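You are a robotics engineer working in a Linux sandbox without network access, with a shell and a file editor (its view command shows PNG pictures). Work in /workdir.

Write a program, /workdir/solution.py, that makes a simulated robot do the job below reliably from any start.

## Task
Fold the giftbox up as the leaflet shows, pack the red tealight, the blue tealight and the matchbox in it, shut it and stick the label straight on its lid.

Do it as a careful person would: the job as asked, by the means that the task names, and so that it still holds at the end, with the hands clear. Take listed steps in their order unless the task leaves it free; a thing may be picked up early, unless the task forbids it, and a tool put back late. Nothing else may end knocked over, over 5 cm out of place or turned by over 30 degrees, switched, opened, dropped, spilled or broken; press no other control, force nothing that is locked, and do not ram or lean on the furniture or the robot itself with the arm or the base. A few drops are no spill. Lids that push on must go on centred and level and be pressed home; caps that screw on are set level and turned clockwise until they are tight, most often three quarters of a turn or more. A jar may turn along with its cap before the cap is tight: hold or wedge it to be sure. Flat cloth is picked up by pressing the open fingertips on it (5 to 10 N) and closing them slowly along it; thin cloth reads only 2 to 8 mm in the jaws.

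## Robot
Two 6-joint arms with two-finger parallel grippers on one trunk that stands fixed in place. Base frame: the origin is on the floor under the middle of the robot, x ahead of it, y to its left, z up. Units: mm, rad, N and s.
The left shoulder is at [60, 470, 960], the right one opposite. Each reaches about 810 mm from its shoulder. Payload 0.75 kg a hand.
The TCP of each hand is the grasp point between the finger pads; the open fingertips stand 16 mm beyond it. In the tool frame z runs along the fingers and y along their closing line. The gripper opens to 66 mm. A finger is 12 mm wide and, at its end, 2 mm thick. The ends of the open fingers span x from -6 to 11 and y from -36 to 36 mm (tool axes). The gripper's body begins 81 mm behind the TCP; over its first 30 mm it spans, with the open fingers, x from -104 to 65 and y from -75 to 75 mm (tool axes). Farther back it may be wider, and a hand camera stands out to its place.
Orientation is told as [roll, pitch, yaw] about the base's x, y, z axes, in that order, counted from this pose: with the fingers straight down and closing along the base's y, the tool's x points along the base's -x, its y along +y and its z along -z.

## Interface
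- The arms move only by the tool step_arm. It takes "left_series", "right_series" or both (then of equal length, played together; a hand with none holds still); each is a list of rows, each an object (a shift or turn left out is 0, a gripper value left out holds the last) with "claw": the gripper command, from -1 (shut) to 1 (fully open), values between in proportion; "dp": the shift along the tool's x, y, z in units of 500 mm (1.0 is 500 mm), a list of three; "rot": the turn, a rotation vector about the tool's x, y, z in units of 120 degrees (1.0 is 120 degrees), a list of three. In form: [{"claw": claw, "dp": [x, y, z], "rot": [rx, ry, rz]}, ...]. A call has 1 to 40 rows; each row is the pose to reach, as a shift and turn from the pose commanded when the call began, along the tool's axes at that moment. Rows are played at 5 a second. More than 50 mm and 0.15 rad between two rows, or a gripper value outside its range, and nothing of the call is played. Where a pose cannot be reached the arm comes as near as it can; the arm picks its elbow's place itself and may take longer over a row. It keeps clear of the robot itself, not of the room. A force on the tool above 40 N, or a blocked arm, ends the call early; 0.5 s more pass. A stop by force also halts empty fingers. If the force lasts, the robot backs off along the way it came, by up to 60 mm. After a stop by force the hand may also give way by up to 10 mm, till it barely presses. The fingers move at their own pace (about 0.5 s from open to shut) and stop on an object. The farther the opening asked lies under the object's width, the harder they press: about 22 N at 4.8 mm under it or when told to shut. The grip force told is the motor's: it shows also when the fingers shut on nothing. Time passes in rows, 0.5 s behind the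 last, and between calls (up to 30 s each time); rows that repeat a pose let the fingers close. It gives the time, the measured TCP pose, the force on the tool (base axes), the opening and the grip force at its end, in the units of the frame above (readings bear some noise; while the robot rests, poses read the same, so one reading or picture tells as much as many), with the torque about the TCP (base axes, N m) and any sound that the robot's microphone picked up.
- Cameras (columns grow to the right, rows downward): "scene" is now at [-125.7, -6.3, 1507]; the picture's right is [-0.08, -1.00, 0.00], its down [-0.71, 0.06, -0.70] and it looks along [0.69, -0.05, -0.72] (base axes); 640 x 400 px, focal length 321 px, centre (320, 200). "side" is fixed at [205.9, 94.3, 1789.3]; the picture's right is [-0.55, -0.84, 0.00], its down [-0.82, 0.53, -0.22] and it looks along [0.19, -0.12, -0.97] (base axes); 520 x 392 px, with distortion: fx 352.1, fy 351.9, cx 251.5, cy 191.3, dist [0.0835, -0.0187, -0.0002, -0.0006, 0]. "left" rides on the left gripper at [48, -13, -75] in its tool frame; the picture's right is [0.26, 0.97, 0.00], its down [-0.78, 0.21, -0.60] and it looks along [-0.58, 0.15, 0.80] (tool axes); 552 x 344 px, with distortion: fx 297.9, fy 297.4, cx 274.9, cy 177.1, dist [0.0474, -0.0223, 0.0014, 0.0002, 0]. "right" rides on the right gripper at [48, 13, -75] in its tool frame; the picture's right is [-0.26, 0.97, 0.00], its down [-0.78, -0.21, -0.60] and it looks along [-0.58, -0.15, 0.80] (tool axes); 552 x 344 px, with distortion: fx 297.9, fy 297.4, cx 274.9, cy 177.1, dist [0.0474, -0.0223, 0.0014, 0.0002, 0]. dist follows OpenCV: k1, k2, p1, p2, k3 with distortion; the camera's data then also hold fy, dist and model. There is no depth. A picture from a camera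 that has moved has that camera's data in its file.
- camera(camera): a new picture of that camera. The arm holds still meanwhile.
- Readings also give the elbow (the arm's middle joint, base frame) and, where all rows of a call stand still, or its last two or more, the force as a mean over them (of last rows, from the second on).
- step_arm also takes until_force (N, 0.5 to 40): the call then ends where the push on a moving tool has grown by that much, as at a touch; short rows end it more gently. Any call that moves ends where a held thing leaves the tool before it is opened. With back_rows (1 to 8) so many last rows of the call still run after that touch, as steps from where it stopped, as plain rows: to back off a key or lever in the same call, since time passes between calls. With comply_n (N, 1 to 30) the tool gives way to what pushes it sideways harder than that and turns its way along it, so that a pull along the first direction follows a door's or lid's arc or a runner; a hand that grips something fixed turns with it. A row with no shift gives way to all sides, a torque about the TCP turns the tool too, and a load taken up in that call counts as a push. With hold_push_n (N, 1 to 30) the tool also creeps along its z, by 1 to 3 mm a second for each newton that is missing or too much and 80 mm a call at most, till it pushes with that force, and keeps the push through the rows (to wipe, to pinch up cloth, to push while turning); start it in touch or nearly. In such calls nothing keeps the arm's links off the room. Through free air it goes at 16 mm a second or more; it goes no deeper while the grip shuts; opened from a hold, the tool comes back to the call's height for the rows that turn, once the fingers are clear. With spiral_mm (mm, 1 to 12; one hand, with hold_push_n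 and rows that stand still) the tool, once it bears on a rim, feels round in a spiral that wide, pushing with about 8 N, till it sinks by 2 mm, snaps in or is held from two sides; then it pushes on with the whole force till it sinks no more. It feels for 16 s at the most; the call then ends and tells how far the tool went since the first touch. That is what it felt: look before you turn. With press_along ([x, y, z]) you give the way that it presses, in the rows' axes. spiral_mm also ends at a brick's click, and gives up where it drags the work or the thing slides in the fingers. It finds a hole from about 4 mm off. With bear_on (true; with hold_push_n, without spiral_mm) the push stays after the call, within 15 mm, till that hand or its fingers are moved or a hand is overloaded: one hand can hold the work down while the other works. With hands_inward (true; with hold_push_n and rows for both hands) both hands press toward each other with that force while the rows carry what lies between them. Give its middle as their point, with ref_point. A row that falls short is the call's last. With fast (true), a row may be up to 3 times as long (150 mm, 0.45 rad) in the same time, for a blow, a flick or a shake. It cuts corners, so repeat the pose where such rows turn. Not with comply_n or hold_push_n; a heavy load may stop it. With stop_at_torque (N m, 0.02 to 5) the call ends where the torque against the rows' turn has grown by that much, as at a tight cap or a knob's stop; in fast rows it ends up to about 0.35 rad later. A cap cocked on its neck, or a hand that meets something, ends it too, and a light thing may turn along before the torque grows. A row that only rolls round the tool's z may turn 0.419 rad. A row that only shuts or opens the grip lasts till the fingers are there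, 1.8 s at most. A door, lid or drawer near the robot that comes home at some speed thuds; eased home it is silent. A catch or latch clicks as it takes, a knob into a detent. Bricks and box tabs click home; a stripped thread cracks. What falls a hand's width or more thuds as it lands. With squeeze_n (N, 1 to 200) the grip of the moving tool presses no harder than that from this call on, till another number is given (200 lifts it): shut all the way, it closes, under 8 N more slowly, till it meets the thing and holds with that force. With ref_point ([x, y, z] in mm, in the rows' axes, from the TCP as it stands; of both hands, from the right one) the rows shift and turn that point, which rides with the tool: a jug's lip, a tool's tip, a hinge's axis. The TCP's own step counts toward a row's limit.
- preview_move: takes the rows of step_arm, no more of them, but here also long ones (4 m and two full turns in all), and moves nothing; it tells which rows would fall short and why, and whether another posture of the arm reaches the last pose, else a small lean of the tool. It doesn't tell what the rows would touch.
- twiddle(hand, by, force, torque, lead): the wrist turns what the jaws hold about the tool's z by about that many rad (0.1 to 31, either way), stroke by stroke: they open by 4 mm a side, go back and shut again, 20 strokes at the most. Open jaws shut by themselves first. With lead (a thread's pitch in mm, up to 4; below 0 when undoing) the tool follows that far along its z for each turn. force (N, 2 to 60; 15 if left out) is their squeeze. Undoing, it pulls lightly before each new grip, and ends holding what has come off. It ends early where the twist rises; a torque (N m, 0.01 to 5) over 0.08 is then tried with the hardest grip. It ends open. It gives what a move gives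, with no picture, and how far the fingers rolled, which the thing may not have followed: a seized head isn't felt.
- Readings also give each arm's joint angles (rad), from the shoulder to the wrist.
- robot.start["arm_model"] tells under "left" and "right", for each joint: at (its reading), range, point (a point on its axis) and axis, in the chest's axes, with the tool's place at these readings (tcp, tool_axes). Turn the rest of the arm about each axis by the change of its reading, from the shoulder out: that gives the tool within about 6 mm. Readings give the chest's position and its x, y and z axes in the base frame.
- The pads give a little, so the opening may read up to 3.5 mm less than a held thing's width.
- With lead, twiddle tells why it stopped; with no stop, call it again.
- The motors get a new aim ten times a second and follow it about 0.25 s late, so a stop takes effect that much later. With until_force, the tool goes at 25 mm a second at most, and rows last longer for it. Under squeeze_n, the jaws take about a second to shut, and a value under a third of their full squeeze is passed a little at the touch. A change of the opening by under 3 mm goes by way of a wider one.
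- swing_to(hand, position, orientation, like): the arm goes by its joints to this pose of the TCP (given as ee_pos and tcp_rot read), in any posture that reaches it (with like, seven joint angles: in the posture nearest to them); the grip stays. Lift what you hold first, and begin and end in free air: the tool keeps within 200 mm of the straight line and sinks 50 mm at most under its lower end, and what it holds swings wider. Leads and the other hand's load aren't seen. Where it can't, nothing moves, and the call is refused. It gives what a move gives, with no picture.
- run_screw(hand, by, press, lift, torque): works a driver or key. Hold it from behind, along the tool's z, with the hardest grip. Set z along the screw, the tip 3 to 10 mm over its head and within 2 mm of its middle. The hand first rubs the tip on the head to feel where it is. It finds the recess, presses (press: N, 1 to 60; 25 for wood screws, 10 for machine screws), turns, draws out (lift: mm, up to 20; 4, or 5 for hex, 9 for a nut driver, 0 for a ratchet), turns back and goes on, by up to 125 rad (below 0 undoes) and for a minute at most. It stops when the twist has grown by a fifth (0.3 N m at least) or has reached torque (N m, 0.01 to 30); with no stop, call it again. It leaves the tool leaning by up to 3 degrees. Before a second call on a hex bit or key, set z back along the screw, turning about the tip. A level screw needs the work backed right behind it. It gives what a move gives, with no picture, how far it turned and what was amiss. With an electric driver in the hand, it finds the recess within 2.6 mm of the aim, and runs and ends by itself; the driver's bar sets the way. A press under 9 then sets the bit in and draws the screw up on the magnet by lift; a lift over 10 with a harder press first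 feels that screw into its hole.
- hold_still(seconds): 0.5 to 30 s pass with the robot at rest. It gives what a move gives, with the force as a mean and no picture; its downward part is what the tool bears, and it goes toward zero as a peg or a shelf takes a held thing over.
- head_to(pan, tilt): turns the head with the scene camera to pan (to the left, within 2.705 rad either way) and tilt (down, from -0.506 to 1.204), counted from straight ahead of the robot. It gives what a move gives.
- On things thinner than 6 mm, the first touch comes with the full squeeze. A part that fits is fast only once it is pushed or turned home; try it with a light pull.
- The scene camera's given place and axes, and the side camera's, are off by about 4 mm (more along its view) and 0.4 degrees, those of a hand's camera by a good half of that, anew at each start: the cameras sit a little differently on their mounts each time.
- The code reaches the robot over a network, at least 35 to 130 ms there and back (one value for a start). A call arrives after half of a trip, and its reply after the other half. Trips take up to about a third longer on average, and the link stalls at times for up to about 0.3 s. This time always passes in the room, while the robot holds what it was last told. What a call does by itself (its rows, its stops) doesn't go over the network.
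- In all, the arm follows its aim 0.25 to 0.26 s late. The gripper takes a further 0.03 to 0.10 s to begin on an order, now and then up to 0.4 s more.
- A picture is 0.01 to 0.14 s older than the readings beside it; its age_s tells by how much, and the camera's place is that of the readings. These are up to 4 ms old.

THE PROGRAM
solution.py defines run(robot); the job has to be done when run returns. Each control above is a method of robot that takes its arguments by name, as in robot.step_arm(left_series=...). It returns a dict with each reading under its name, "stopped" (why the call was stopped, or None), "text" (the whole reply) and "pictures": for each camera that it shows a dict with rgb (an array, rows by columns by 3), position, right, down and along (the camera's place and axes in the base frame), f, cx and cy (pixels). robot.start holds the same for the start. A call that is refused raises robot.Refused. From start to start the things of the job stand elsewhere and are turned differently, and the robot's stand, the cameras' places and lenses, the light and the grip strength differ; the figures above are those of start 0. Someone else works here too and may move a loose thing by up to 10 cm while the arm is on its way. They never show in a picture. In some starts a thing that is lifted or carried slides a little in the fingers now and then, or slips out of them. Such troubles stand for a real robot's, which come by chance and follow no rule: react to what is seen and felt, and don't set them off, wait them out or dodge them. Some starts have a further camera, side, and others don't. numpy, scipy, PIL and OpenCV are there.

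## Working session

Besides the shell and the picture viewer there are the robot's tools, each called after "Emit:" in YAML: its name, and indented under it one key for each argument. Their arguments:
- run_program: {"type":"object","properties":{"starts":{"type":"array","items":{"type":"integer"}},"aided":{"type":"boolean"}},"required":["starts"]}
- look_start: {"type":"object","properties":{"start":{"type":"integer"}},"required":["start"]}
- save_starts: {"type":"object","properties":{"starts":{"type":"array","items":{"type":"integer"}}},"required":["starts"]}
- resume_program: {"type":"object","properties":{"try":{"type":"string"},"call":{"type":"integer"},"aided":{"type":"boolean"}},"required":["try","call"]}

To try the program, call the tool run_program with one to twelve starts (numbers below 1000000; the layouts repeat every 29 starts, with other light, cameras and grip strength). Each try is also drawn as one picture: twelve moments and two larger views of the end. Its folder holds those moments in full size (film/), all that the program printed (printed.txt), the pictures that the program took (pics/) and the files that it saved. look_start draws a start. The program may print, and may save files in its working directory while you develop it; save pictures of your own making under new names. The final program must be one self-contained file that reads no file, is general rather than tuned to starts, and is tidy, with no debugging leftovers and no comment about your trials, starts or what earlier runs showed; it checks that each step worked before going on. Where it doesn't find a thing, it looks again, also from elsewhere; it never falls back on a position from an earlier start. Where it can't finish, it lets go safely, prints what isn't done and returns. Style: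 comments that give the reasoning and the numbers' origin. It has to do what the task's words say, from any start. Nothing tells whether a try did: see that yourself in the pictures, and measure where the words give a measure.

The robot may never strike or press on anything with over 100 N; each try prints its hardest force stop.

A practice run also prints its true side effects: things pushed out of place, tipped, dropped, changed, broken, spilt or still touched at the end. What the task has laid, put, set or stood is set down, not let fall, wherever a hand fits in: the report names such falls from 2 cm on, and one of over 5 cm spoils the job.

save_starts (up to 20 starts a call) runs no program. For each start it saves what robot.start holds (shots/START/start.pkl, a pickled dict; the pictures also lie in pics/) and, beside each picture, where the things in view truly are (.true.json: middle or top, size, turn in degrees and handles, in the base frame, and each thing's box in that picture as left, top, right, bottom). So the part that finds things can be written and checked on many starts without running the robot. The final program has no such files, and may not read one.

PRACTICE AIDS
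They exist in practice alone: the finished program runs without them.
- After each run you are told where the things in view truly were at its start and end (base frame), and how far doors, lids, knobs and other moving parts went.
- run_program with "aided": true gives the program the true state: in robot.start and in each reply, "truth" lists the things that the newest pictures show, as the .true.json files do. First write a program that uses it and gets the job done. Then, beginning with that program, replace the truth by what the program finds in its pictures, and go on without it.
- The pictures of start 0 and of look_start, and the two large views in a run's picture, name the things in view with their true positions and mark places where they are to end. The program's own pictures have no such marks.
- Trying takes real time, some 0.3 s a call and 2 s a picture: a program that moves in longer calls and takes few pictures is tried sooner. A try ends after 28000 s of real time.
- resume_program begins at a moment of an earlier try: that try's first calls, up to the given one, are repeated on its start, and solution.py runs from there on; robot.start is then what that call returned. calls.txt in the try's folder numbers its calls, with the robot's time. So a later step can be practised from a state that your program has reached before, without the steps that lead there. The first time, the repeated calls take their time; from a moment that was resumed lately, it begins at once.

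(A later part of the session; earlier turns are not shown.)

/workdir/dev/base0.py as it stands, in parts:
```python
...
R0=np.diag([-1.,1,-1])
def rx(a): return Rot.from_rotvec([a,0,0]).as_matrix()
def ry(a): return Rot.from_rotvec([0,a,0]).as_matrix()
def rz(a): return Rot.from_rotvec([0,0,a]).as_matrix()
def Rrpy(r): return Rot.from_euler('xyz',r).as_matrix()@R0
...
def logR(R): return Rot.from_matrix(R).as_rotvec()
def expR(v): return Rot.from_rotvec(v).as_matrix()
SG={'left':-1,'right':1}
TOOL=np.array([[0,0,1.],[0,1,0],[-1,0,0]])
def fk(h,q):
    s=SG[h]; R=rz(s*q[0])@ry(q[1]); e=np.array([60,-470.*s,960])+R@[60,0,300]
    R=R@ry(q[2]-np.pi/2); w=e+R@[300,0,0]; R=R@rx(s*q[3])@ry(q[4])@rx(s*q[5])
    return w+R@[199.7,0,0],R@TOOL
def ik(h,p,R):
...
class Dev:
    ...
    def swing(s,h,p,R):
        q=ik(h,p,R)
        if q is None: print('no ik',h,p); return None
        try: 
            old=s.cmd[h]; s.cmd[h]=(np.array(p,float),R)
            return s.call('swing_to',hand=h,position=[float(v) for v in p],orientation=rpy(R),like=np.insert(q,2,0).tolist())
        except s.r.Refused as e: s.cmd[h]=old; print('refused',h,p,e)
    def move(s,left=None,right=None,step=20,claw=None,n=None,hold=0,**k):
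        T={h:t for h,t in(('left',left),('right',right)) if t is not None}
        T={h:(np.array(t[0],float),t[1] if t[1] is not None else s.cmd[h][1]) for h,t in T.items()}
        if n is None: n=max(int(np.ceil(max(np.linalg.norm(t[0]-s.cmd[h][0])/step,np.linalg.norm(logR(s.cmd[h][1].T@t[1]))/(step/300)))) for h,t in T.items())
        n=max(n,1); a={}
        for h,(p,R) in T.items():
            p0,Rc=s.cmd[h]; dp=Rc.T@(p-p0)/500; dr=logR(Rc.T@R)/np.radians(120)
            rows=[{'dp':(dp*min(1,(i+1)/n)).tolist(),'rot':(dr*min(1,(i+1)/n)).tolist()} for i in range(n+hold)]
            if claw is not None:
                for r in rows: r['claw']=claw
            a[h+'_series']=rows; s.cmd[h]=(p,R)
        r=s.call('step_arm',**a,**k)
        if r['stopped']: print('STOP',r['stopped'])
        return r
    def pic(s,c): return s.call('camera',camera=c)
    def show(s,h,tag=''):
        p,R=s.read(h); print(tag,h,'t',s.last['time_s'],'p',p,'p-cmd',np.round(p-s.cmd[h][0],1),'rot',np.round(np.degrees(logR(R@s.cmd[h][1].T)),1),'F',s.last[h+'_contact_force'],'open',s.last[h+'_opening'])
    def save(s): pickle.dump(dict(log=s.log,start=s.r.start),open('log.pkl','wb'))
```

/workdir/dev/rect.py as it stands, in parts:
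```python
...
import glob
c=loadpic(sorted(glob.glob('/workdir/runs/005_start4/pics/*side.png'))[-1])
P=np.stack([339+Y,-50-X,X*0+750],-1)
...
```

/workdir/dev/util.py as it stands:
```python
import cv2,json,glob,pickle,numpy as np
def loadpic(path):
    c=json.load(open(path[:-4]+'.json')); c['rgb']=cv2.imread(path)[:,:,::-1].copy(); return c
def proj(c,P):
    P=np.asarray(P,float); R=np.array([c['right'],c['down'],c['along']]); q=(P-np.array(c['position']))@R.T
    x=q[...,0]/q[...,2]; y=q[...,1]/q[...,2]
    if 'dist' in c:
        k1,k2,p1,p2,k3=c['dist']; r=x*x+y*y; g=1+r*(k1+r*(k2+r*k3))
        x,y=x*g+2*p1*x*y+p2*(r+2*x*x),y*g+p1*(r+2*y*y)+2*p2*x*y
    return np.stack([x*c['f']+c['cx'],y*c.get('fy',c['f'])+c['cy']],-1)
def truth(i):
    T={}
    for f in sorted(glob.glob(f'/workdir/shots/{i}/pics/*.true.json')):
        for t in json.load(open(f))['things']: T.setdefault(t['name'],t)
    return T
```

View /workdir/pics/a.png

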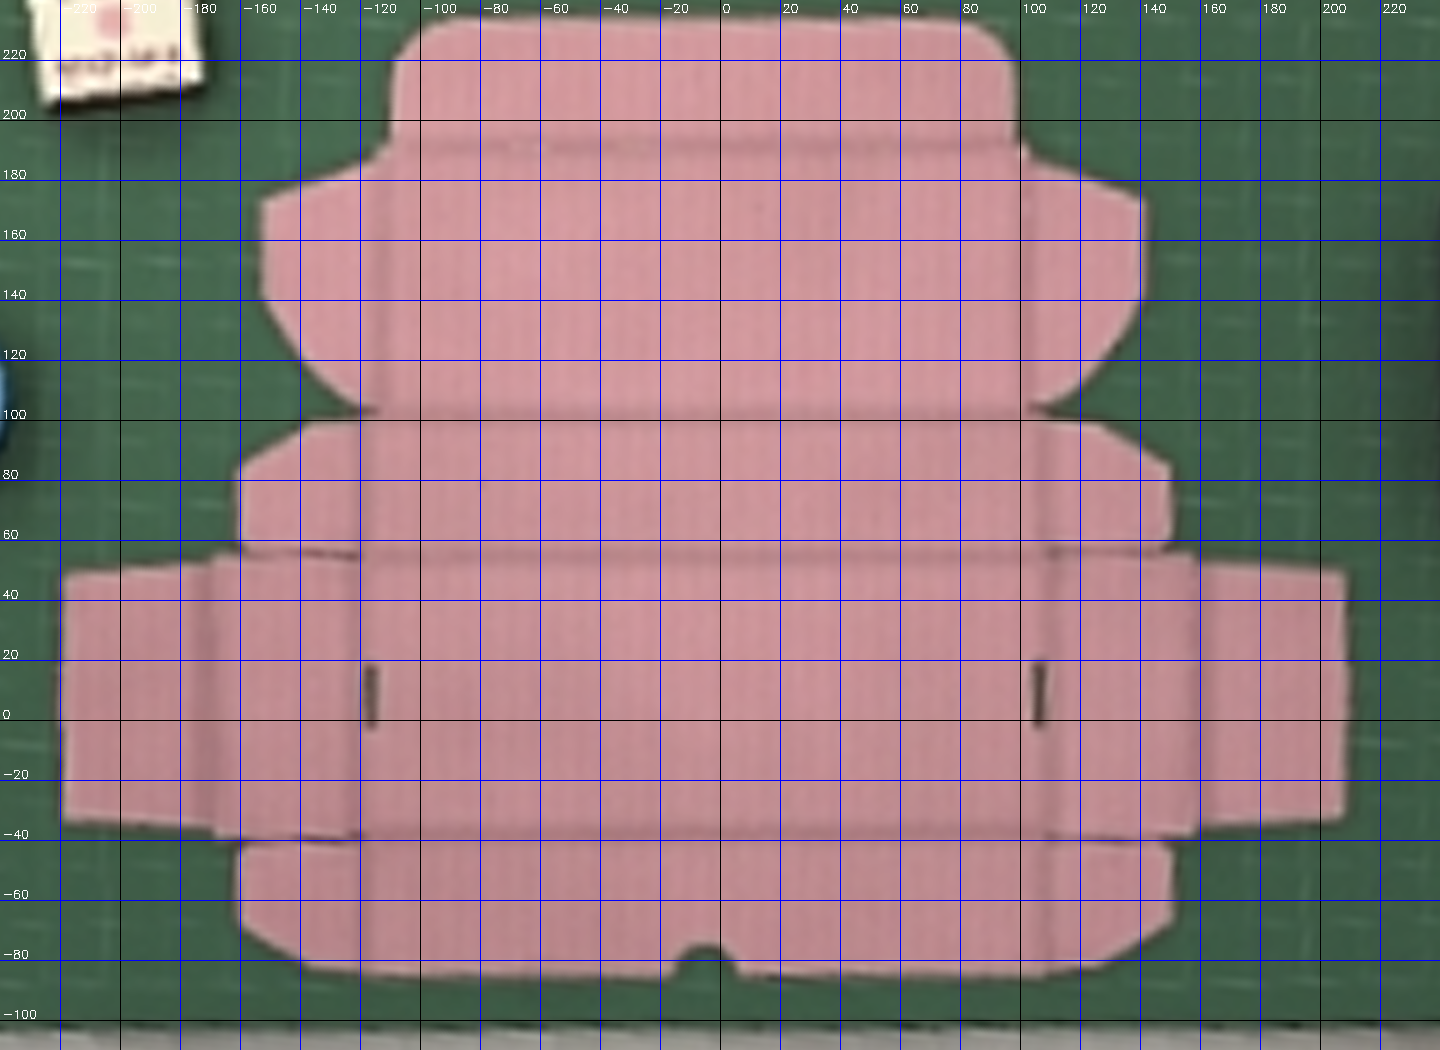

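View /workdir/pics/b.png

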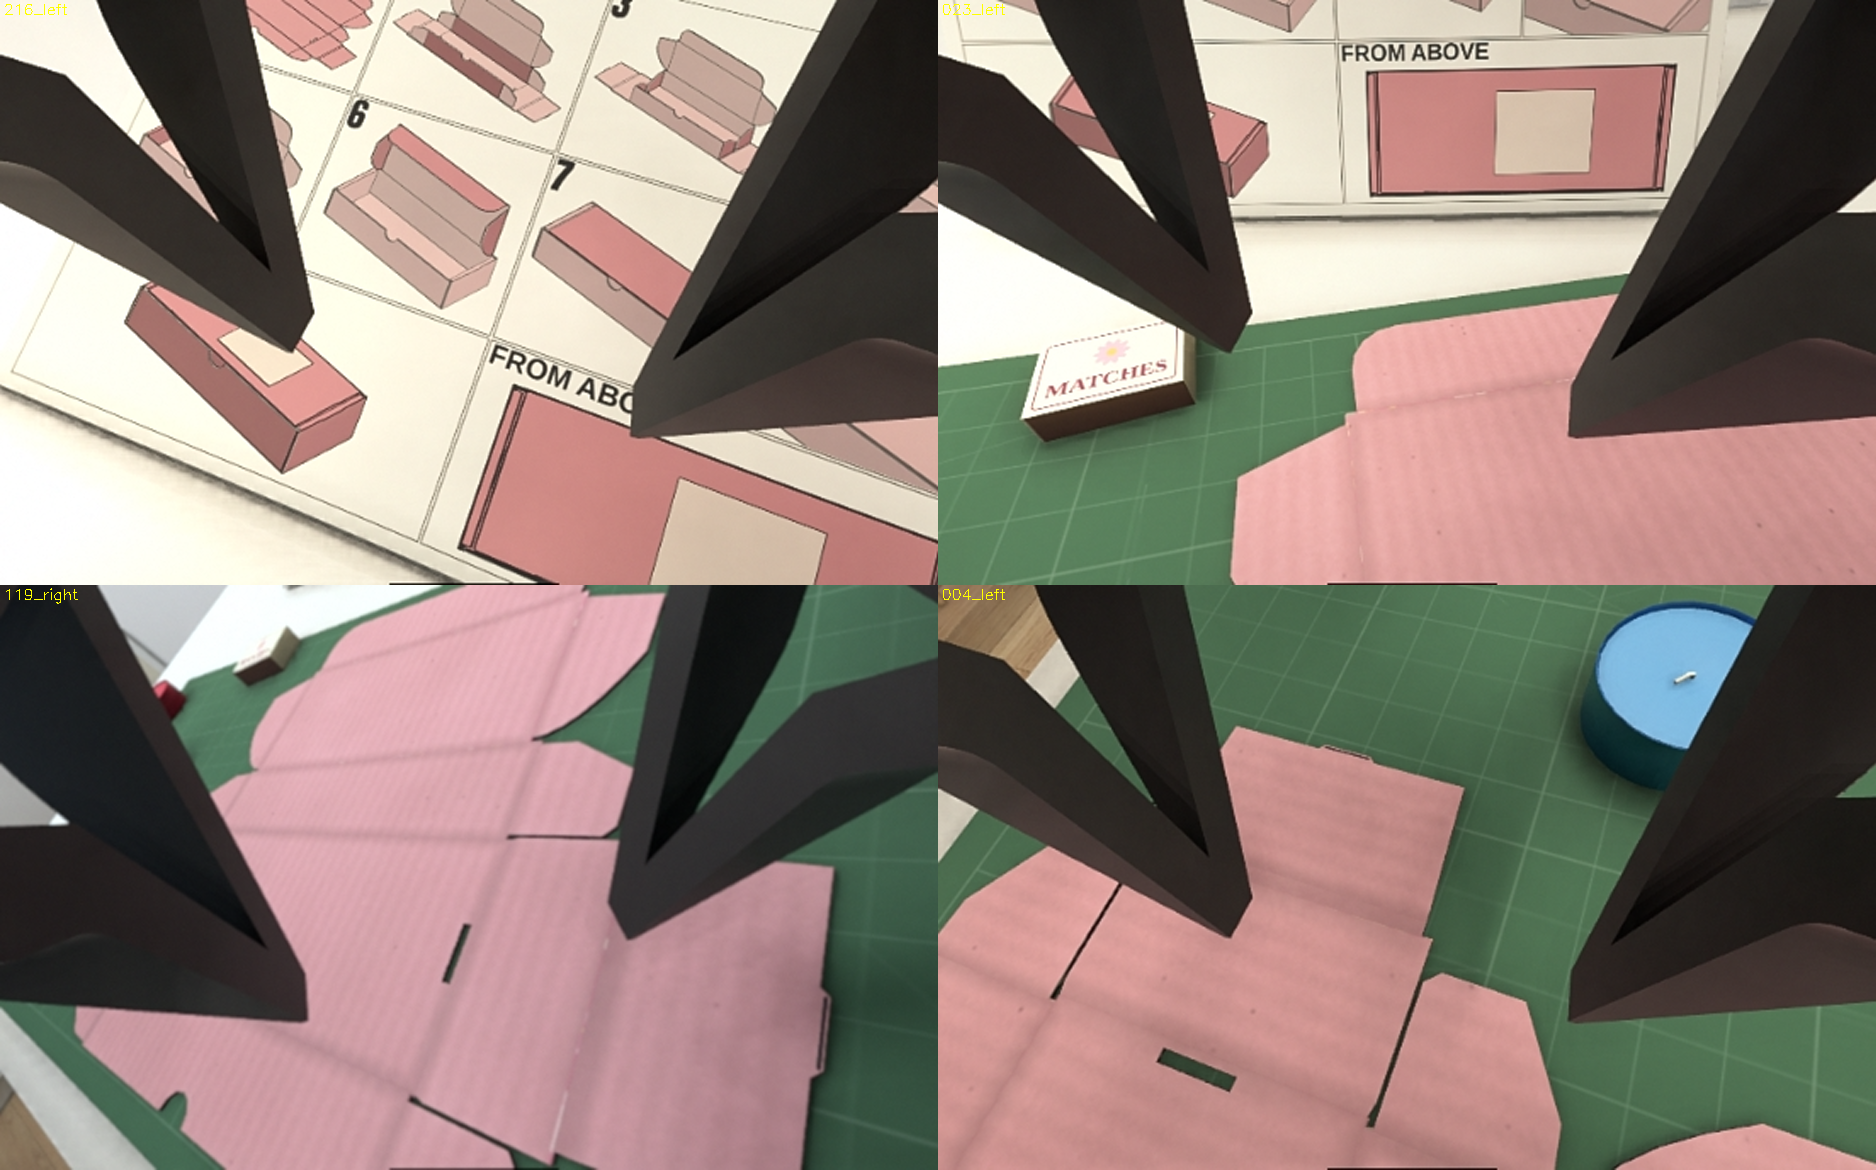

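```bash
cd /workdir/dev; cat > fit0.py <<'E'
from util import *
from base0 import *
from scipy.optimize import least_squares
from scipy import ndimage as ni
HALF=np.array([(0,-82.5),(4,-83.3),(7.4,-85.6),(9.7,-89),(10.5,-93),(113,-93),(113,-91.5),(132,-90.5),(155.5,-76),(155.5,-52),(151,-48),(116,-48),(116,-47),(163,-47),(163,-44.5),(213,-41),(213,-11),(215,-10),(215,10),(213,11),(213,41),(163,44.5),(163,47),(116,47),(116,48),(151,48),(155.5,52),(155.5,76),(132,90.5),(113,91.5),(108,93),(108,95),(118,98),(128,105),(138,116),(147,133),(147,165),(108,178),(108,183),(104,183),(104,208),(102,215),(98,221),(93,224),(86,225),(0,225)],float)
SLOT=np.array([(109.3,-11),(113.3,-11),(113.3,11),(109.3,11)])
def sdf(half,slot):
    S=5; W,H=600*S,500*S
    m=np.zeros((H,W),np.uint8)
    P=np.vstack([half,half[::-1]*[-1,1]])
    f=lambda P:np.round((P+[300,200])*S*16).astype(np.int32)
    cv2.fillPoly(m,[f(P)],1,shift=4); cv2.fillPoly(m,[f(slot)],0,shift=4);cv2.fillPoly(m,[f(slot*[-1,1])],0,shift=4)
    D=(cv2.distanceTransform(1-m,cv2.DIST_L2,5)-cv2.distanceTransform(m,cv2.DIST_L2,5))/S
    D=cv2.GaussianBlur(D,(0,0),1.2)
    return lambda X,Y:ni.map_coordinates(D,[(Y+200)*S,(X+300)*S],order=1,mode='nearest')
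def rays(c,uv):
    K=np.array([[c['f'],0,c['cx']],[0,c.get('fy',c['f']),c['cy']],[0,0,1]])
    x=cv2.undistortPoints(np.asarray(uv,float).reshape(-1,1,2),K,np.array(c.get('dist',np.zeros(5)),float)).reshape(-1,2)
    return np.c_[x,np.ones(len(x))]
def edges(c):
    im=cv2.GaussianBlur(c['rgb'].astype(np.float32),(0,0),.6); r,g,b=im.transpose(2,0,1)
    pink=(r>1.12*g)&(r>95)&(b>.8*g); green=(g>1.15*r)&(g>1.05*b)&(g>40)
    k=np.ones((7,7),np.uint8)
    nearg=cv2.dilate(cv2.erode(green.astype(np.uint8),np.ones((2,2),np.uint8)),np.ones((9,9),np.uint8))>0; nearp=cv2.dilate(pink.astype(np.uint8),np.ones((5,5),np.uint8))>0
    gx=cv2.Sobel(r,cv2.CV_32F,1,0)/8; gy=cv2.Sobel(r,cv2.CV_32F,0,1)/8; m=np.hypot(gx,gy)
    v,u=np.nonzero(nearg&nearp&(m>10)); n=np.c_[gx[v,u],gy[v,u]]/m[v,u][:,None]
    s=lambda t:ni.map_coordinates(m,[v+t*n[:,1],u+t*n[:,0]],order=1)
    a,b_,c_=s(-1),s(0),s(1); ok=(b_>a)&(b_>=c_)&(u>4)&(v>4)&(u<im.shape[1]-5)&(v<im.shape[0]-5)
    t=.5*(a-c_)/(a-2*b_+c_-1e-9)
    ins=ni.map_coordinates(pink.astype(float),[v+3*n[:,1],u+3*n[:,0]],order=0)>0
    out=np.maximum(*[ni.map_coordinates(green.astype(float),[v-t_*n[:,1],u-t_*n[:,0]],order=0) for t_ in(3,5)])>0
    ok&=ins&out
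    return (np.c_[u,v]+t[:,None]*n)[ok]
def camRT(c): return np.array([c['right'],c['down'],c['along']]).T,np.array(c['position'],float)
def onplane(R,p,ray,z=750):
    d=ray@R.T; t=(z-p[2])/np.minimum(d[:,2],-.05); P=p+d*t[:,None]
    return -(P[:,1]+50),P[:,0]-339,t
def fit(c,D,tcp):
    uv=edges(c); ray=rays(c,uv); R,p=camRT(c)
    def pose(x): Q=expR(x[:3]/200); return Q@R,tcp+Q@(p-tcp)+x[3:]
    def res(x,w):
        X,Y,t=onplane(*pose(x),ray); return np.r_[D(X,Y)*150/t,x*w]
    x=np.zeros(6)
    for sc,w in((8,1),(3,.3),(1,.1),(.4,.01)):
        o=least_squares(res,x,args=(w,),loss='cauchy',f_scale=sc,diff_step=None,jac=lambda x,w:np.array([(res(x+e,w)-res(x-e,w))/.2 for e in np.eye(6)*.1]).T); x=o.x
    r=res(x,0)[:-6]; cov=np.linalg.inv(o.jac.T@o.jac)
    return dict(x=x,pose=pose(x),uv=uv,ray=ray,inl=np.mean(abs(r)<.8),med=np.median(abs(r)),sd=np.sqrt(np.diag(cov)))
def items(run):
    L=pickle.load(open(f'/workdir/runs/{run}/log.pkl','rb'))['log']; out=[]
    for e in L:
        if e['name']!='camera': last=e; continue
        h=e['args']['camera']
        if h in SG and last['name']=='step_arm': out.append((h,e['pics'][h],last))
    return out
if __name__=='__main__':
    D=sdf(HALF,SLOT); res=[]
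    for h,c,last in items('005_start4'):
        f=fit(c,D,np.array(last['r'][h+'_ee_pos'])); res.append((h,c,last,f))
        print(h,len(f['uv']),'inl %.2f med %.2f'%(f['inl'],f['med']),'rot',np.round(np.degrees(f['x'][:3]/200),1),'dp',np.round(f['x'][3:],1),np.round(f['sd'],1))
    pickle.dump(res,open('f0.pkl','wb'))
    S=4
    X,Y=np.meshgrid(np.arange(0,230*S)/S,np.arange(235*S,-100*S,-1)/S); acc=np.zeros(X.shape+(3,)); W=np.zeros(X.shape)
    for h,c,last,f in res:
        if f['inl']<.55 or f['sd'].max()>3: continue
        R,p=f['pose']; c2=dict(c,position=p,right=R[:,0],down=R[:,1],along=R[:,2])
        for s in(1,-1):
            P=np.stack([339+Y,-50-s*X,X*0+750],-1); uv=proj(c2,P).astype(np.float32); dist=(P-p)@R[:,2]
            im=cv2.remap(c['rgb'],uv[...,0],uv[...,1],cv2.INTER_LINEAR).astype(float)
            fm=cv2.erode((cv2.morphologyEx(c['rgb'][:,:,1],cv2.MORPH_CLOSE,np.ones((9,9),np.uint8))>68).astype(np.uint8),np.ones((7,7),np.uint8))
            w=cv2.remap(fm,uv[...,0],uv[...,1],cv2.INTER_NEAREST)*(dist>50)*(abs(p[2]-750)/np.maximum(np.linalg.norm(P-p,axis=-1),50)**2*150)**4
            acc+=im*w[...,None];W+=w
    im=(acc/(W[...,None]+1e-12)).astype(np.uint8)
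    for q in HALF: cv2.circle(im,(int(q[0]*S),int((235-q[1])*S)),1,(255,255,0),-1)
    cv2.imwrite('/workdir/pics/a.png',im[:,:,::-1])
E
time python3 fit0.py
```

```text
left 836 inl 0.89 med 0.18 rot [-4.2  1.9  8.1] dp [ 3.6 -4.1  1.4] [0.7 0.5 0.2 0.2 0.2 0.3]
left 696 inl 0.93 med 0.21 rot [-3.7  1.1  8.5] dp [ 5.  -5.5  4.9] [0.3 0.3 0.3 0.1 0.2 0.2]
left 553 inl 0.96 med 0.20 rot [-2.6  0.8  7.7] dp [ 2.7 -8.5  3.8] [1.8 1.7 0.6 1.  1.  0.6]
left 625 inl 0.94 med 0.11 rot [-6.  -0.4  4.7] dp [-7.2 -4.2 -7. ] [0.7 1.5 0.6 0.5 0.4 0.8]
left 337 inl 0.95 med 0.09 rot [-5.1  0.6  5.4] dp [-6.1 -6.5 -0.9] [4.  3.4 3.7 1.3 3.2 2.6]
left 595 inl 0.98 med 0.15 rot [-4.7  0.2  6.8] dp [-3.2 -7.9 -2. ] [0.5 0.9 0.4 0.3 0.3 0.8]
left 528 inl 0.90 med 0.15 rot [-5.7  1.7  6.3] dp [ 1.6 -1.9  3.6] [0.3 0.5 0.4 0.2 0.4 0.4]
left 653 inl 0.98 med 0.26 rot [-5.7  1.6  6.9] dp [-3.8 -3.9 -1.3] [0.6 0.7 0.5 0.4 0.2 0.2]
left 401 inl 1.00 med 0.10 rot [-2.   1.   6.5] dp [ -2.8 -10.    3. ] [1.4 1.6 0.9 0.9 0.7 0.8]
left 416 inl 0.97 med 0.12 rot [-5.4  1.4  6.6] dp [5.3 2.2 6.6] [0.8 2.9 1.2 1.3 0.6 1.1]
left 695 inl 0.94 med 0.22 rot [-4.1  1.1  7.9] dp [ 0.2 -8.3  2.1] [0.4 0.4 0.2 0.1 0.1 0.2]
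left 555 inl 0.92 med 0.11 rot [-6.1  1.1  5.7] dp [-5.  -3.4 -0.3] [0.6 0.6 0.5 0.4 0.2 0.7]
left 698 inl 0.89 med 0.27 rot [-2.8  1.3  7.3] dp [ 2.9 -4.6  7.4] [0.1 0.1 0.2 0.1 0.2 0.2]
left 798 inl 0.99 med 0.17 rot [-4.1  1.7  7.1] dp [-2.6 -9.4  2.6] [0.4 0.6 0.3 0.4 0.2 0.4]
left 551 inl 0.96 med 0.14 rot [-5.3  3.5  6. ] dp [-2.4 -5.7  4.1] [0.4 0.4 0.8 0.7 0.7 0.3]
left 595 inl 1.00 med 0.16 rot [-3.2  1.6  7.2] dp [ -0.8 -10.4   5.2] [0.4 0.4 0.2 0.3 0.3 0.3]
left 668 inl 1.00 med 0.07 rot [-2.2  2.   7.3] dp [  3.7 -10.3   7.3] [0.5 0.3 0.2 0.3 0.3 0.5]
left 636 inl 0.97 med 0.18 rot [-4.9  2.2  7.1] dp [-0.9 -4.8  1. ] [0.3 1.1 0.6 0.7 0.3 0.4]
left 594 inl 0.96 med 0.15 rot [-5.4  2.2  4.8] dp [-9.2 -6.2 -4.5] [0.8 0.4 1.  0.6 1.5 0.4]
left 545 inl 0.93 med 0.25 rot [-4.5  1.6  6.4] dp [-0.5 -5.4  3.7] [0.9 1.1 0.7 0.7 0.3 0.8]
left 455 inl 0.99 med 0.14 rot [-4.4  2.1  7.1] dp [-3.4 -9.5  3.6] [0.5 0.5 0.6 0.6 0.9 0.6]
left 500 inl 0.88 med 0.17 rot [-4.8  0.8  5.5] dp [-6.8 -5.1 -8. ] [1.2 0.6 0.8 0.4 0.8 0.4]
right 520 inl 0.90 med 0.14 rot [ 1.7 -0.7 -2.4] dp [-0.  -6.5  6.7] [0.5 0.2 0.5 0.6 0.3 0.6]
right 634 inl 0.97 med 0.29 rot [ 1.6  0.2 -2.8] dp [ 1.  -1.8  6.5] [0.8 0.4 0.4 0.2 0.3 0.1]
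right 831 inl 0.96 med 0.14 rot [ 1.1 -1.  -3. ] dp [ 3.5 -4.   5.1] [0.1 0.1 0.1 0.1 0.1 0.1]
right 636 inl 0.99 med 0.16 rot [ 2.5  0.3 -1.8] dp [1.1 0.4 6.3] [0.9 0.7 0.3 0.5 0.6 0.5]
right 518 inl 0.96 med 0.12 rot [ 2.8  0.8 -1.4] dp [-1.   0.8  2.5] [1.2 0.6 0.3 0.3 0.7 0.7]
right 664 inl 0.96 med 0.21 rot [ 2.3  0.9 -1. ] dp [-0.7  2.5  0.7] [0.4 0.4 0.5 0.2 0.4 0.4]
right 697 inl 0.97 med 0.14 rot [ 1.5  0.2 -1.9] dp [-0.8  0.9  6.1] [0.4 0.4 0.4 0.5 0.4 0.3]
right 551 inl 0.91 med 0.17 rot [ 2.5 -1.7 -0.7] dp [-3.1  0.2  4.8] [1.4 1.6 0.5 0.7 0.6 0.3]
right 573 inl 0.97 med 0.15 rot [ 1.6 -0.4 -2.1] dp [-2.  -4.2  3.8] [0.3 0.5 0.5 0.4 0.3 0.7]
right 612 inl 0.96 med 0.18 rot [ 2.   1.2 -1.4] dp [0.2 2.5 1.7] [0.8 1.  0.3 0.7 0.6 0.3]
right 367 inl 0.97 med 0.14 rot [ 0.8  3.9 -2.5] dp [ 5.8 -2.7 18.5] [2.7 7.5 1.1 3.8 1.5 3.8]
right 605 inl 0.96 med 0.19 rot [ 1.8  0.1 -2.4] dp [ 3.7 -1.3  6.9] [0.5 0.4 0.5 0.3 0.4 0.4]
right 464 inl 0.94 med 0.11 rot [ 1.6  0.8 -1.1] dp [-5.4 -0.9  4.1] [0.5 0.2 0.5 0.3 0.7 0.3]
right 644 inl 0.97 med 0.12 rot [ 1.9 -0.2 -1.2] dp [-3.7  0.2  4.1] [0.5 0.5 0.4 0.5 0.4 0.3]
right 825 inl 0.92 med 0.17 rot [ 2.6 -0.7 -1.8] dp [ 2.6 -2.7  6. ] [0.1 0.2 0.2 0.2 0.1 0.2]
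right 595 inl 0.94 med 0.09 rot [ 2.7  0.3 -0.1] dp [-6.1 -1.8  5.2] [1.4 1.5 1.2 1.4 1.3 0.6]
right 472 inl 0.95 med 0.10 rot [ 1.7  0.4 -0.7] dp [-4.1  3.1  3.1] [0.7 0.5 0.6 0.7 0.6 0.5]
right 527 inl 1.00 med 0.11 rot [ 1.8  0.6 -1.4] dp [-0.2  2.4  5.9] [0.4 0.6 0.2 0.5 0.4 0.3]
right 185 inl 1.00 med 0.10 rot [-4.7 -1.6 -3.7] dp [-15.8  13.9  14.4] [6.5 5.8 3.3 2.9 5.1 5. ]
right 525 inl 0.99 med 0.18 rot [ 1.2  0.6 -2.5] dp [0.7 2.9 6.9] [1.2 1.6 0.8 1.2 0.7 0.7]
right 477 inl 0.98 med 0.13 rot [ 0.5 -0.9 -2.5] dp [1.9 1.2 6.1] [1.1 3.  0.8 1.2 0.5 0.6]
right 581 inl 0.97 med 0.14 rot [ 1.9  1.  -0.8] dp [-3.6  2.2  1.7] [0.5 0.5 0.6 0.7 0.3 0.4]/workdir/dev/fit0.py:67: RuntimeWarning: overflow encountered in cast
  P=np.stack([339+Y,-50-s*X,X*0+750],-1); uv=proj(c2,P).astype(np.float32); dist=(P-p)@R[:,2]

real	0m9.480s
user	0m8.992s
sys	0m0.864s
```

View /workdir/pics/a.png

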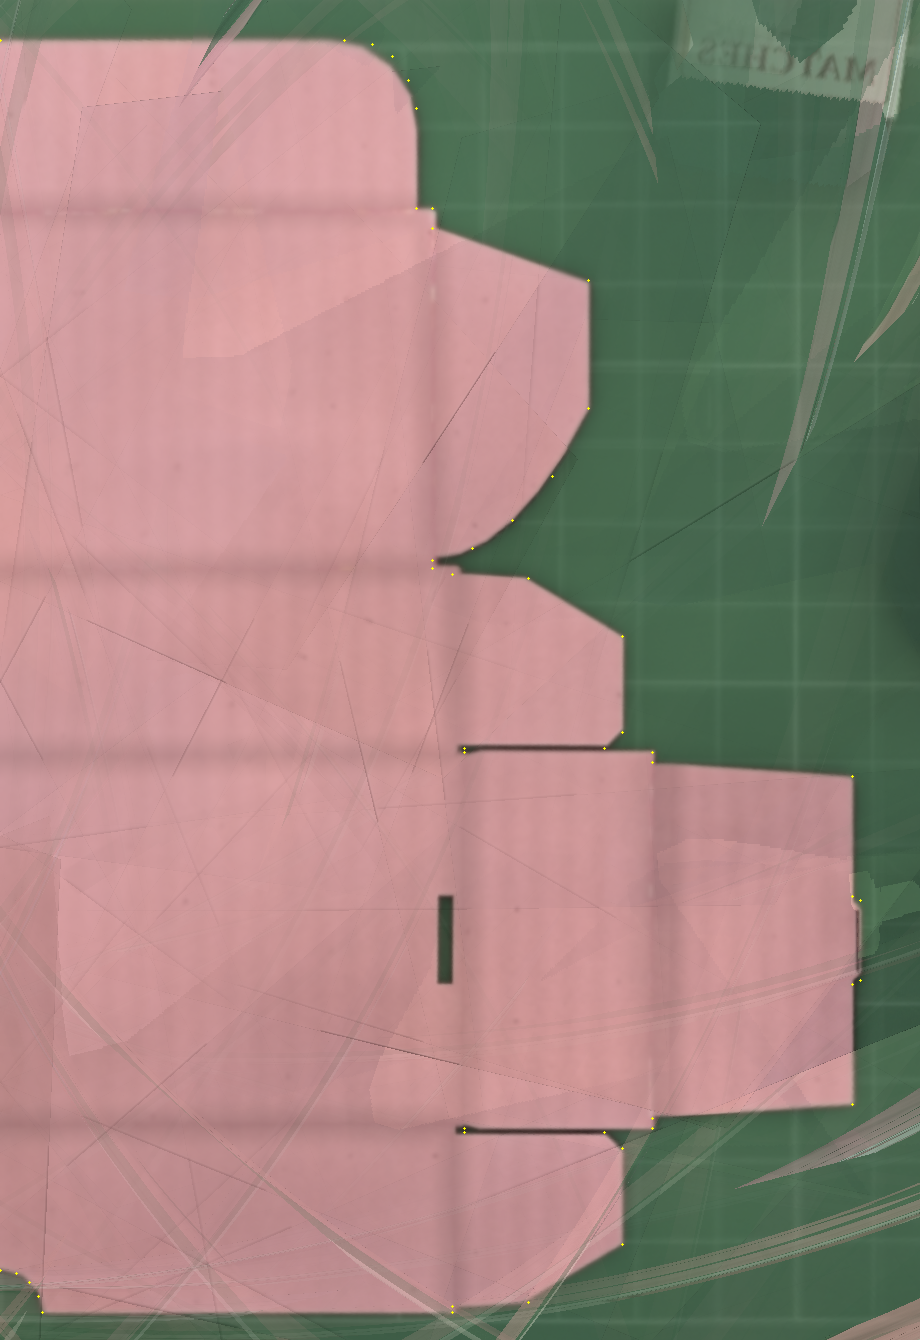

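```bash
cd /workdir/dev; cat > fit1.py <<'E'
from fit0 import *
np.set_printoptions(linewidth=200,suppress=True,precision=2)
res=pickle.load(open('f0.pkl','rb')); D=sdf(HALF,SLOT)
def chain(h,q):
    s=SG[h]; S=np.array([60,-470.*s,960]); ax=[];pt=[]
    R=np.eye(3); ax.append(s*R[:,2]);pt.append(S); R=rz(s*q[0]); ax.append(R[:,1]);pt.append(S); R=R@ry(q[1]); e=S+R@[60,0,300]
    ax.append(R[:,1]);pt.append(e); R=R@ry(q[2]-np.pi/2); w=e+R@[300,0,0]; ax.append(s*R[:,0]);pt.append(w); R=R@rx(s*q[3]); ax.append(R[:,1]);pt.append(w); R=R@ry(q[4]); ax.append(s*R[:,0]);pt.append(w)
    return np.array(ax),np.array(pt),S,e,w,R@rx(s*q[5])
def grav(h,q):
    ax,pt,S,e,w,R=chain(h,q); T=R@TOOL
    ms=[(.8,S+(e-S)*.7,1),(.32,e+(w-e)*.35,2),(.41,e+(w-e)*.87,3),(.12,w+R[:,0]*45,4),(.6,w+R[:,0]*105-T[:,0]*12,5)]
    return np.array([sum(np.cross(c-pt[j],[0,0,-9.81*m])@ax[j] for m,c,k in ms if k>=j) for j in range(6)])/1000
for h in SG:
    it=[]
    for hh,c,last,f in res:
        if hh!=h: continue
        r=last['r']; p=np.array(r[h+'_ee_pos']);R=Rrpy(r[h+'_tcp_rot']); q=ik(h,p,R); Rc,pc=camRT(c)
        X,Y,t=onplane(*f['pose'],f['ray']); ok=abs(D(X,Y)*150/t)<.8
        if f['sd'].max()>3: continue
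        it.append(dict(q=q,ray=f['ray'][ok][::4],Rm=R.T@Rc,pm=R.T@(pc-p),g=grav(h,q),dq=ik(h,*last['cmd'][h])-q,f=f,p=p))
    Rm=Rot.from_matrix([i['Rm'] for i in it]).mean().as_matrix(); pm=np.mean([i['pm'] for i in it],0); print(pm,np.std([i['pm'] for i in it],0))
    def pose(x,i):
        q=i['q']+x[:6]/200+x[12:18]*i['g']/200+x[18:24]*np.sign(i['g'])/200+x[24:30]*np.sign(i['dq']+i['g']*0)/200
        p,R=fk(h,q); return R@expR(x[6:9]/200)@Rm,p+R@(pm+x[9:12])+x[30:33]
    def resid(x):
        o=[]
        for i in it:
            X,Y,t=onplane(*pose(x,i),i['ray']); o.append(D(X,Y)*150/t)
        return np.concatenate(o)
    for name,free in(('offs',range(6)),('offs+tool',range(12)),('+compl',list(range(18))),('+play',range(24)),('+dir',range(30)),('+base',range(33))):
        free=list(free)
        def full(z): x=np.zeros(33);x[free]=z;return x
        F=lambda z:np.r_[resid(full(z)),z*.1]
        z=np.zeros(len(free))
        for sc in(10,2,1): z=least_squares(F,z,loss='soft_l1',f_scale=sc,jac=lambda z:np.array([(F(z+e)-F(z))/.05 for e in np.eye(len(z))*.05]).T,max_nfev=12).x
        x=full(z); r=resid(x)
        tip=[]
        for i in it:
            R1,p1=pose(x,i);R2,p2=i['f']['pose']; t=Rm.T@([0,0,16]-pm); tip.append(np.r_[p2+R2@t-p1-R1@t,np.degrees(logR(R2@R1.T))])
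        print(h,name,'rms %.2f'%r.std(),'tip err',np.std(tip,0)); print('   deg',np.degrees(x[:9]/200),x[9:12],'c',np.degrees(x[12:18]/200),'play',np.degrees(x[18:24]/200),'dir',np.degrees(x[24:30]/200),x[30:])
    print(np.array([np.r_[i['g'],np.degrees(i['dq'])] for i in it])[:12])
E
time python3 fit1.py
```

```text
[ 48.02 -12.15 -74.59] [0.83 0.57 0.17]
left offs rms 2.00 tip err [2.   2.7  1.05 0.28 0.47 0.48]
   deg [-0.82 -1.16  2.06  4.61 -3.59  3.26  0.    0.    0.  ] [0. 0. 0.] c [0. 0. 0. 0. 0. 0.] play [0. 0. 0. 0. 0. 0.] dir [0. 0. 0. 0. 0. 0.] [0. 0. 0.]
left offs+tool rms 1.51 tip err [1.42 2.48 0.91 0.43 0.42 0.48]
   deg [-0.81 -1.47  2.43  4.47 -3.61  8.61 -0.2  -0.51  4.94] [1.95 1.54 2.6 ] c [0. 0. 0. 0. 0. 0.] play [0. 0. 0. 0. 0. 0.] dir [0. 0. 0. 0. 0. 0.] [0. 0. 0.]
left +compl rms 1.23 tip err [1.57 2.36 1.02 0.58 0.49 0.31]
   deg [-0.93 -3.26  2.4   4.61 -3.01  9.7  -0.3  -0.82  6.02] [2.2  2.28 8.62] c [-0.    0.15  0.01  1.86  0.48  0.46] play [0. 0. 0. 0. 0. 0.] dir [0. 0. 0. 0. 0. 0.] [0. 0. 0.]
left +play rms 1.15 tip err [1.49 2.33 1.01 0.6  0.48 0.31]
   deg [-0.87 -1.42  0.95  4.48 -2.97  6.53 -0.25 -0.86  2.82] [ 1.92 -0.42  7.59] c [  0.     0.12   0.12   1.92  -0.32 -19.23] play [ 0.   -1.42  0.95 -0.09  0.13  0.41] dir [0. 0. 0. 0. 0. 0.] [0. 0. 0.]
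left +dir rms 1.07 tip err [1.56 2.21 1.03 0.53 0.53 0.42]
   deg [-0.88 -0.88  1.07  4.48 -3.11  4.87 -0.33 -0.76  1.13] [ 1.31 -2.31  7.25] c [  0.     0.13   0.1    1.64  -0.77 -16.86] play [ 0.   -0.88  1.07 -0.16  0.16  0.46] dir [ 0.03  1.19  0.03 -0.04  0.07  0.35] [0. 0. 0.]
left +base rms 0.48 tip err [0.71 0.9  0.89 0.27 0.43 0.24]
   deg [-1.44 -0.31 -0.07  4.36 -2.02  3.15 -0.14 -0.11 -0.42] [-1.25 -2.47  0.85] c [-0.    0.12 -0.13  0.25  0.11  0.  ] play [ 0.   -0.31 -0.07  0.04  0.04 -0.  ] dir [ 0.    0.8   0.02  0.03  0.04 -0.12] [-11.62   4.15  -6.63]
[[ 0.    7.11  2.86 -0.02  0.04  0.   -0.27 -0.45  0.    0.11 -0.28 -0.34]
 [ 0.    6.75  2.92 -0.07  0.21  0.02  0.33 -0.38 -0.13  0.18 -0.14 -0.19]
 [ 0.    6.73  2.89 -0.19 -0.08 -0.01 -0.32 -0.38 -0.11  0.25  0.02 -0.22]
 [ 0.    8.74  3.42  0.21  0.   -0.02  0.38 -0.27 -0.36 -0.33  0.09  0.38]
 [ 0.    7.75  3.33  0.04  0.11  0.   -0.3  -0.43 -0.25  0.09 -0.08  0.19]
 [ 0.    8.26  3.28  0.07  0.29  0.02  0.27 -0.52 -0.47 -0.01  0.17  0.49]
 [ 0.    7.54  3.05  0.19  0.02  0.01  0.25 -0.33 -0.12 -0.09 -0.25  0.06]
 [ 0.    8.71  3.15 -0.22 -0.18 -0.03 -0.37 -0.29 -0.59  0.47  0.31 -0.24]
 [ 0.    8.37  3.3  -0.09  0.2   0.01 -0.13 -0.4  -0.41 -0.05 -0.08  0.11]
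 [ 0.    7.52  2.97 -0.02  0.1   0.01  0.22 -0.35 -0.25  0.02 -0.02 -0.15]
 [ 0.    8.98  3.5   0.11  0.19 -0.02 -0.25 -0.54 -0.27  0.13 -0.02  0.14]
 [ 0.    8.82  3.21 -0.41 -0.13  0.03 -0.26 -0.7   0.04  0.47 -0.4  -0.4 ]]
[ 47.6   12.41 -74.42] [0.4  0.32 0.19]
right offs rms 1.43 tip err [2.48 1.75 1.02 0.38 0.58 0.22]
   deg [-0.97 -1.37  1.76  2.52 -1.57 -0.24  0.    0.    0.  ] [0. 0. 0.] c [0. 0. 0. 0. 0. 0.] play [0. 0. 0. 0. 0. 0.] dir [0. 0. 0. 0. 0. 0.] [0. 0. 0.]
right offs+tool rms 0.80 tip err [1.5  1.31 1.04 0.44 0.49 0.26]
   deg [-0.85 -0.63  1.05  2.39 -1.36 -5.4   0.09 -0.41  4.94] [ 1.81  3.47 -3.41] c [0. 0. 0. 0. 0. 0.] play [0. 0. 0. 0. 0. 0.] dir [0. 0. 0. 0. 0. 0.] [0. 0. 0.]
right +compl rms 0.56 tip err [1.47 1.25 0.95 0.43 0.53 0.25]
   deg [-0.8  -1.5   0.95  2.29 -1.61 -3.76  0.08 -0.34  3.42] [ 1.6   2.44 -2.42] c [-0.    0.06  0.19  0.43  0.04  0.24] play [0. 0. 0. 0. 0. 0.] dir [0. 0. 0. 0. 0. 0.] [0. 0. 0.]
right +play rms 0.56 tip err [1.48 1.26 0.95 0.43 0.54 0.26]
   deg [-0.8  -0.78  0.49  2.29 -1.62 -4.8   0.09 -0.33  4.45] [ 1.25  3.33 -2.31] c [0.   0.07 0.19 0.31 0.18 1.06] play [ 0.   -0.78  0.49  0.03 -0.02 -0.01] dir [0. 0. 0. 0. 0. 0.] [0. 0. 0.]
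right +dir rms 0.54 tip err [1.49 1.27 0.95 0.44 0.54 0.28]
   deg [-0.79 -0.35  0.53  2.27 -1.66 -3.02  0.11 -0.36  2.71] [ 1.79  1.84 -2.63] c [-0.    0.08  0.17  0.35  0.2   2.69] play [ 0.   -0.35  0.53 -0.   -0.05 -0.03] dir [0.   0.87 0.02 0.04 0.03 0.13] [0. 0. 0.]
right +base rms 0.43 tip err [1.2  0.86 0.79 0.41 0.52 0.27]
   deg [-0.78 -0.08  0.29  2.22 -1.47 -2.7   0.2  -0.25  2.43] [ 1.52  2.21 -4.04] c [ 0.    0.05  0.06 -0.42  0.11  1.48] play [ 0.   -0.08  0.29  0.06 -0.02 -0.01] dir [0.   0.72 0.01 0.03 0.02 0.06] [-2.57 -1.84 -0.21]
[[ 0.    6.98  3.06 -0.11  0.25 -0.01  0.07 -0.49  0.17  0.26 -0.53 -0.38]
 [ 0.    6.22  2.52 -0.02  0.08  0.01 -0.27 -0.31 -0.18  0.06 -0.   -0.11]
 [ 0.    5.69  2.32 -0.23 -0.15  0.04 -0.23 -0.17 -0.13  0.31  0.08 -0.39]
 [ 0.    7.92  3.16 -0.11 -0.13 -0.01  0.26 -0.43 -0.14  0.11 -0.03 -0.02]
 [ 0.    7.8   3.23  0.12 -0.09 -0.    0.17 -0.53 -0.    0.02 -0.18  0.05]
 [ 0.    8.92  3.14  0.1  -0.32 -0.02  0.02 -0.05 -0.9   0.18  0.47  0.4 ]
 [ 0.    7.19  3.15 -0.05  0.05  0.01  0.29 -0.49  0.07  0.15 -0.3  -0.14]
 [ 0.    9.01  3.28 -0.08 -0.18 -0.   -0.05 -0.97  0.84  0.02 -0.65 -0.24]
 [ 0.    5.85  2.73  0.05  0.28  0.01  0.27 -0.26  0.1  -0.48 -0.53  0.77]
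 [ 0.    7.18  2.82 -0.   -0.33  0.03 -0.16 -0.43 -0.15  0.03  0.19  0.33]
 [ 0.    8.21  3.07 -0.23 -0.1  -0.01  0.19 -0.64  0.1   0.36 -0.23 -0.36]
 [ 0.    8.13  3.33  0.16  0.1  -0.    0.   -0.38 -0.47 -0.2   0.2   0.27]]
real	0m16.412s
user	0m30.150s
sys	0m0.117s
```

```bash
cd /workdir/dev; cat > e2.py <<'E'
def run(robot):
    d=Dev(robot)
    # left hand looks along -y at the right hand
    d.swing('right',[380,-200,960],R0)
    RL=np.array([[0,0,1.],[1,0,0],[0,-1,0]]).T   # columns x,y,z
    RL=np.array([[0,0,-1.],[1,0,0],[0,-1,0]]).T
    RL=np.column_stack([[0,0,-1.],np.cross([0,-1.,0],[0,0,-1.]),[0,-1.,0]])
    RL=rx(0.62)@RL
    print(RL, ik('left',[380,-20,930],RL))
    d.swing('left',[380,60,1040],RL)
    d.move(left=([380,20,950],RL))
    for a in(0,np.pi/2,np.pi,-np.pi/2):
        d.swing('right',[380,-160,900],rz(a+(0.3 if a>3 else 0))@R0)
        for cl in(1,-1):
            d.move(right=d.cmd['right'],claw=cl,hold=3); d.pic('left')
    d.swing('right',[380,-200,960],R0)
    for cl in(1,.5,0,-.5,-1):
        d.move(right=d.cmd['right'],claw=cl,hold=4); d.pic('right'); d.show('right',cl)
    d.swing('left',[330,300,1100],R0)
    # touch the mat
    d.move(right=([290,-300,790],R0),hold=2); d.show('right')
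    for z in range(782,745,-3):
        r=d.move(right=([290,-300,z],R0),hold=2); d.show('right',z); print(r['right_mean force'],r['right_torque'])
    d.pic('right')
    d.move(right=([290,-300,790],R0),hold=2); d.show('right')
    r=d.move(right=([290,-300,750],R0),step=3,until_force=3); print(r['text'])
    d.move(right=d.cmd['right'],hold=2); d.show('right')
    d.save()
E
cat base0.py e2.py > ../solution.py
```

```text
(no output)
```

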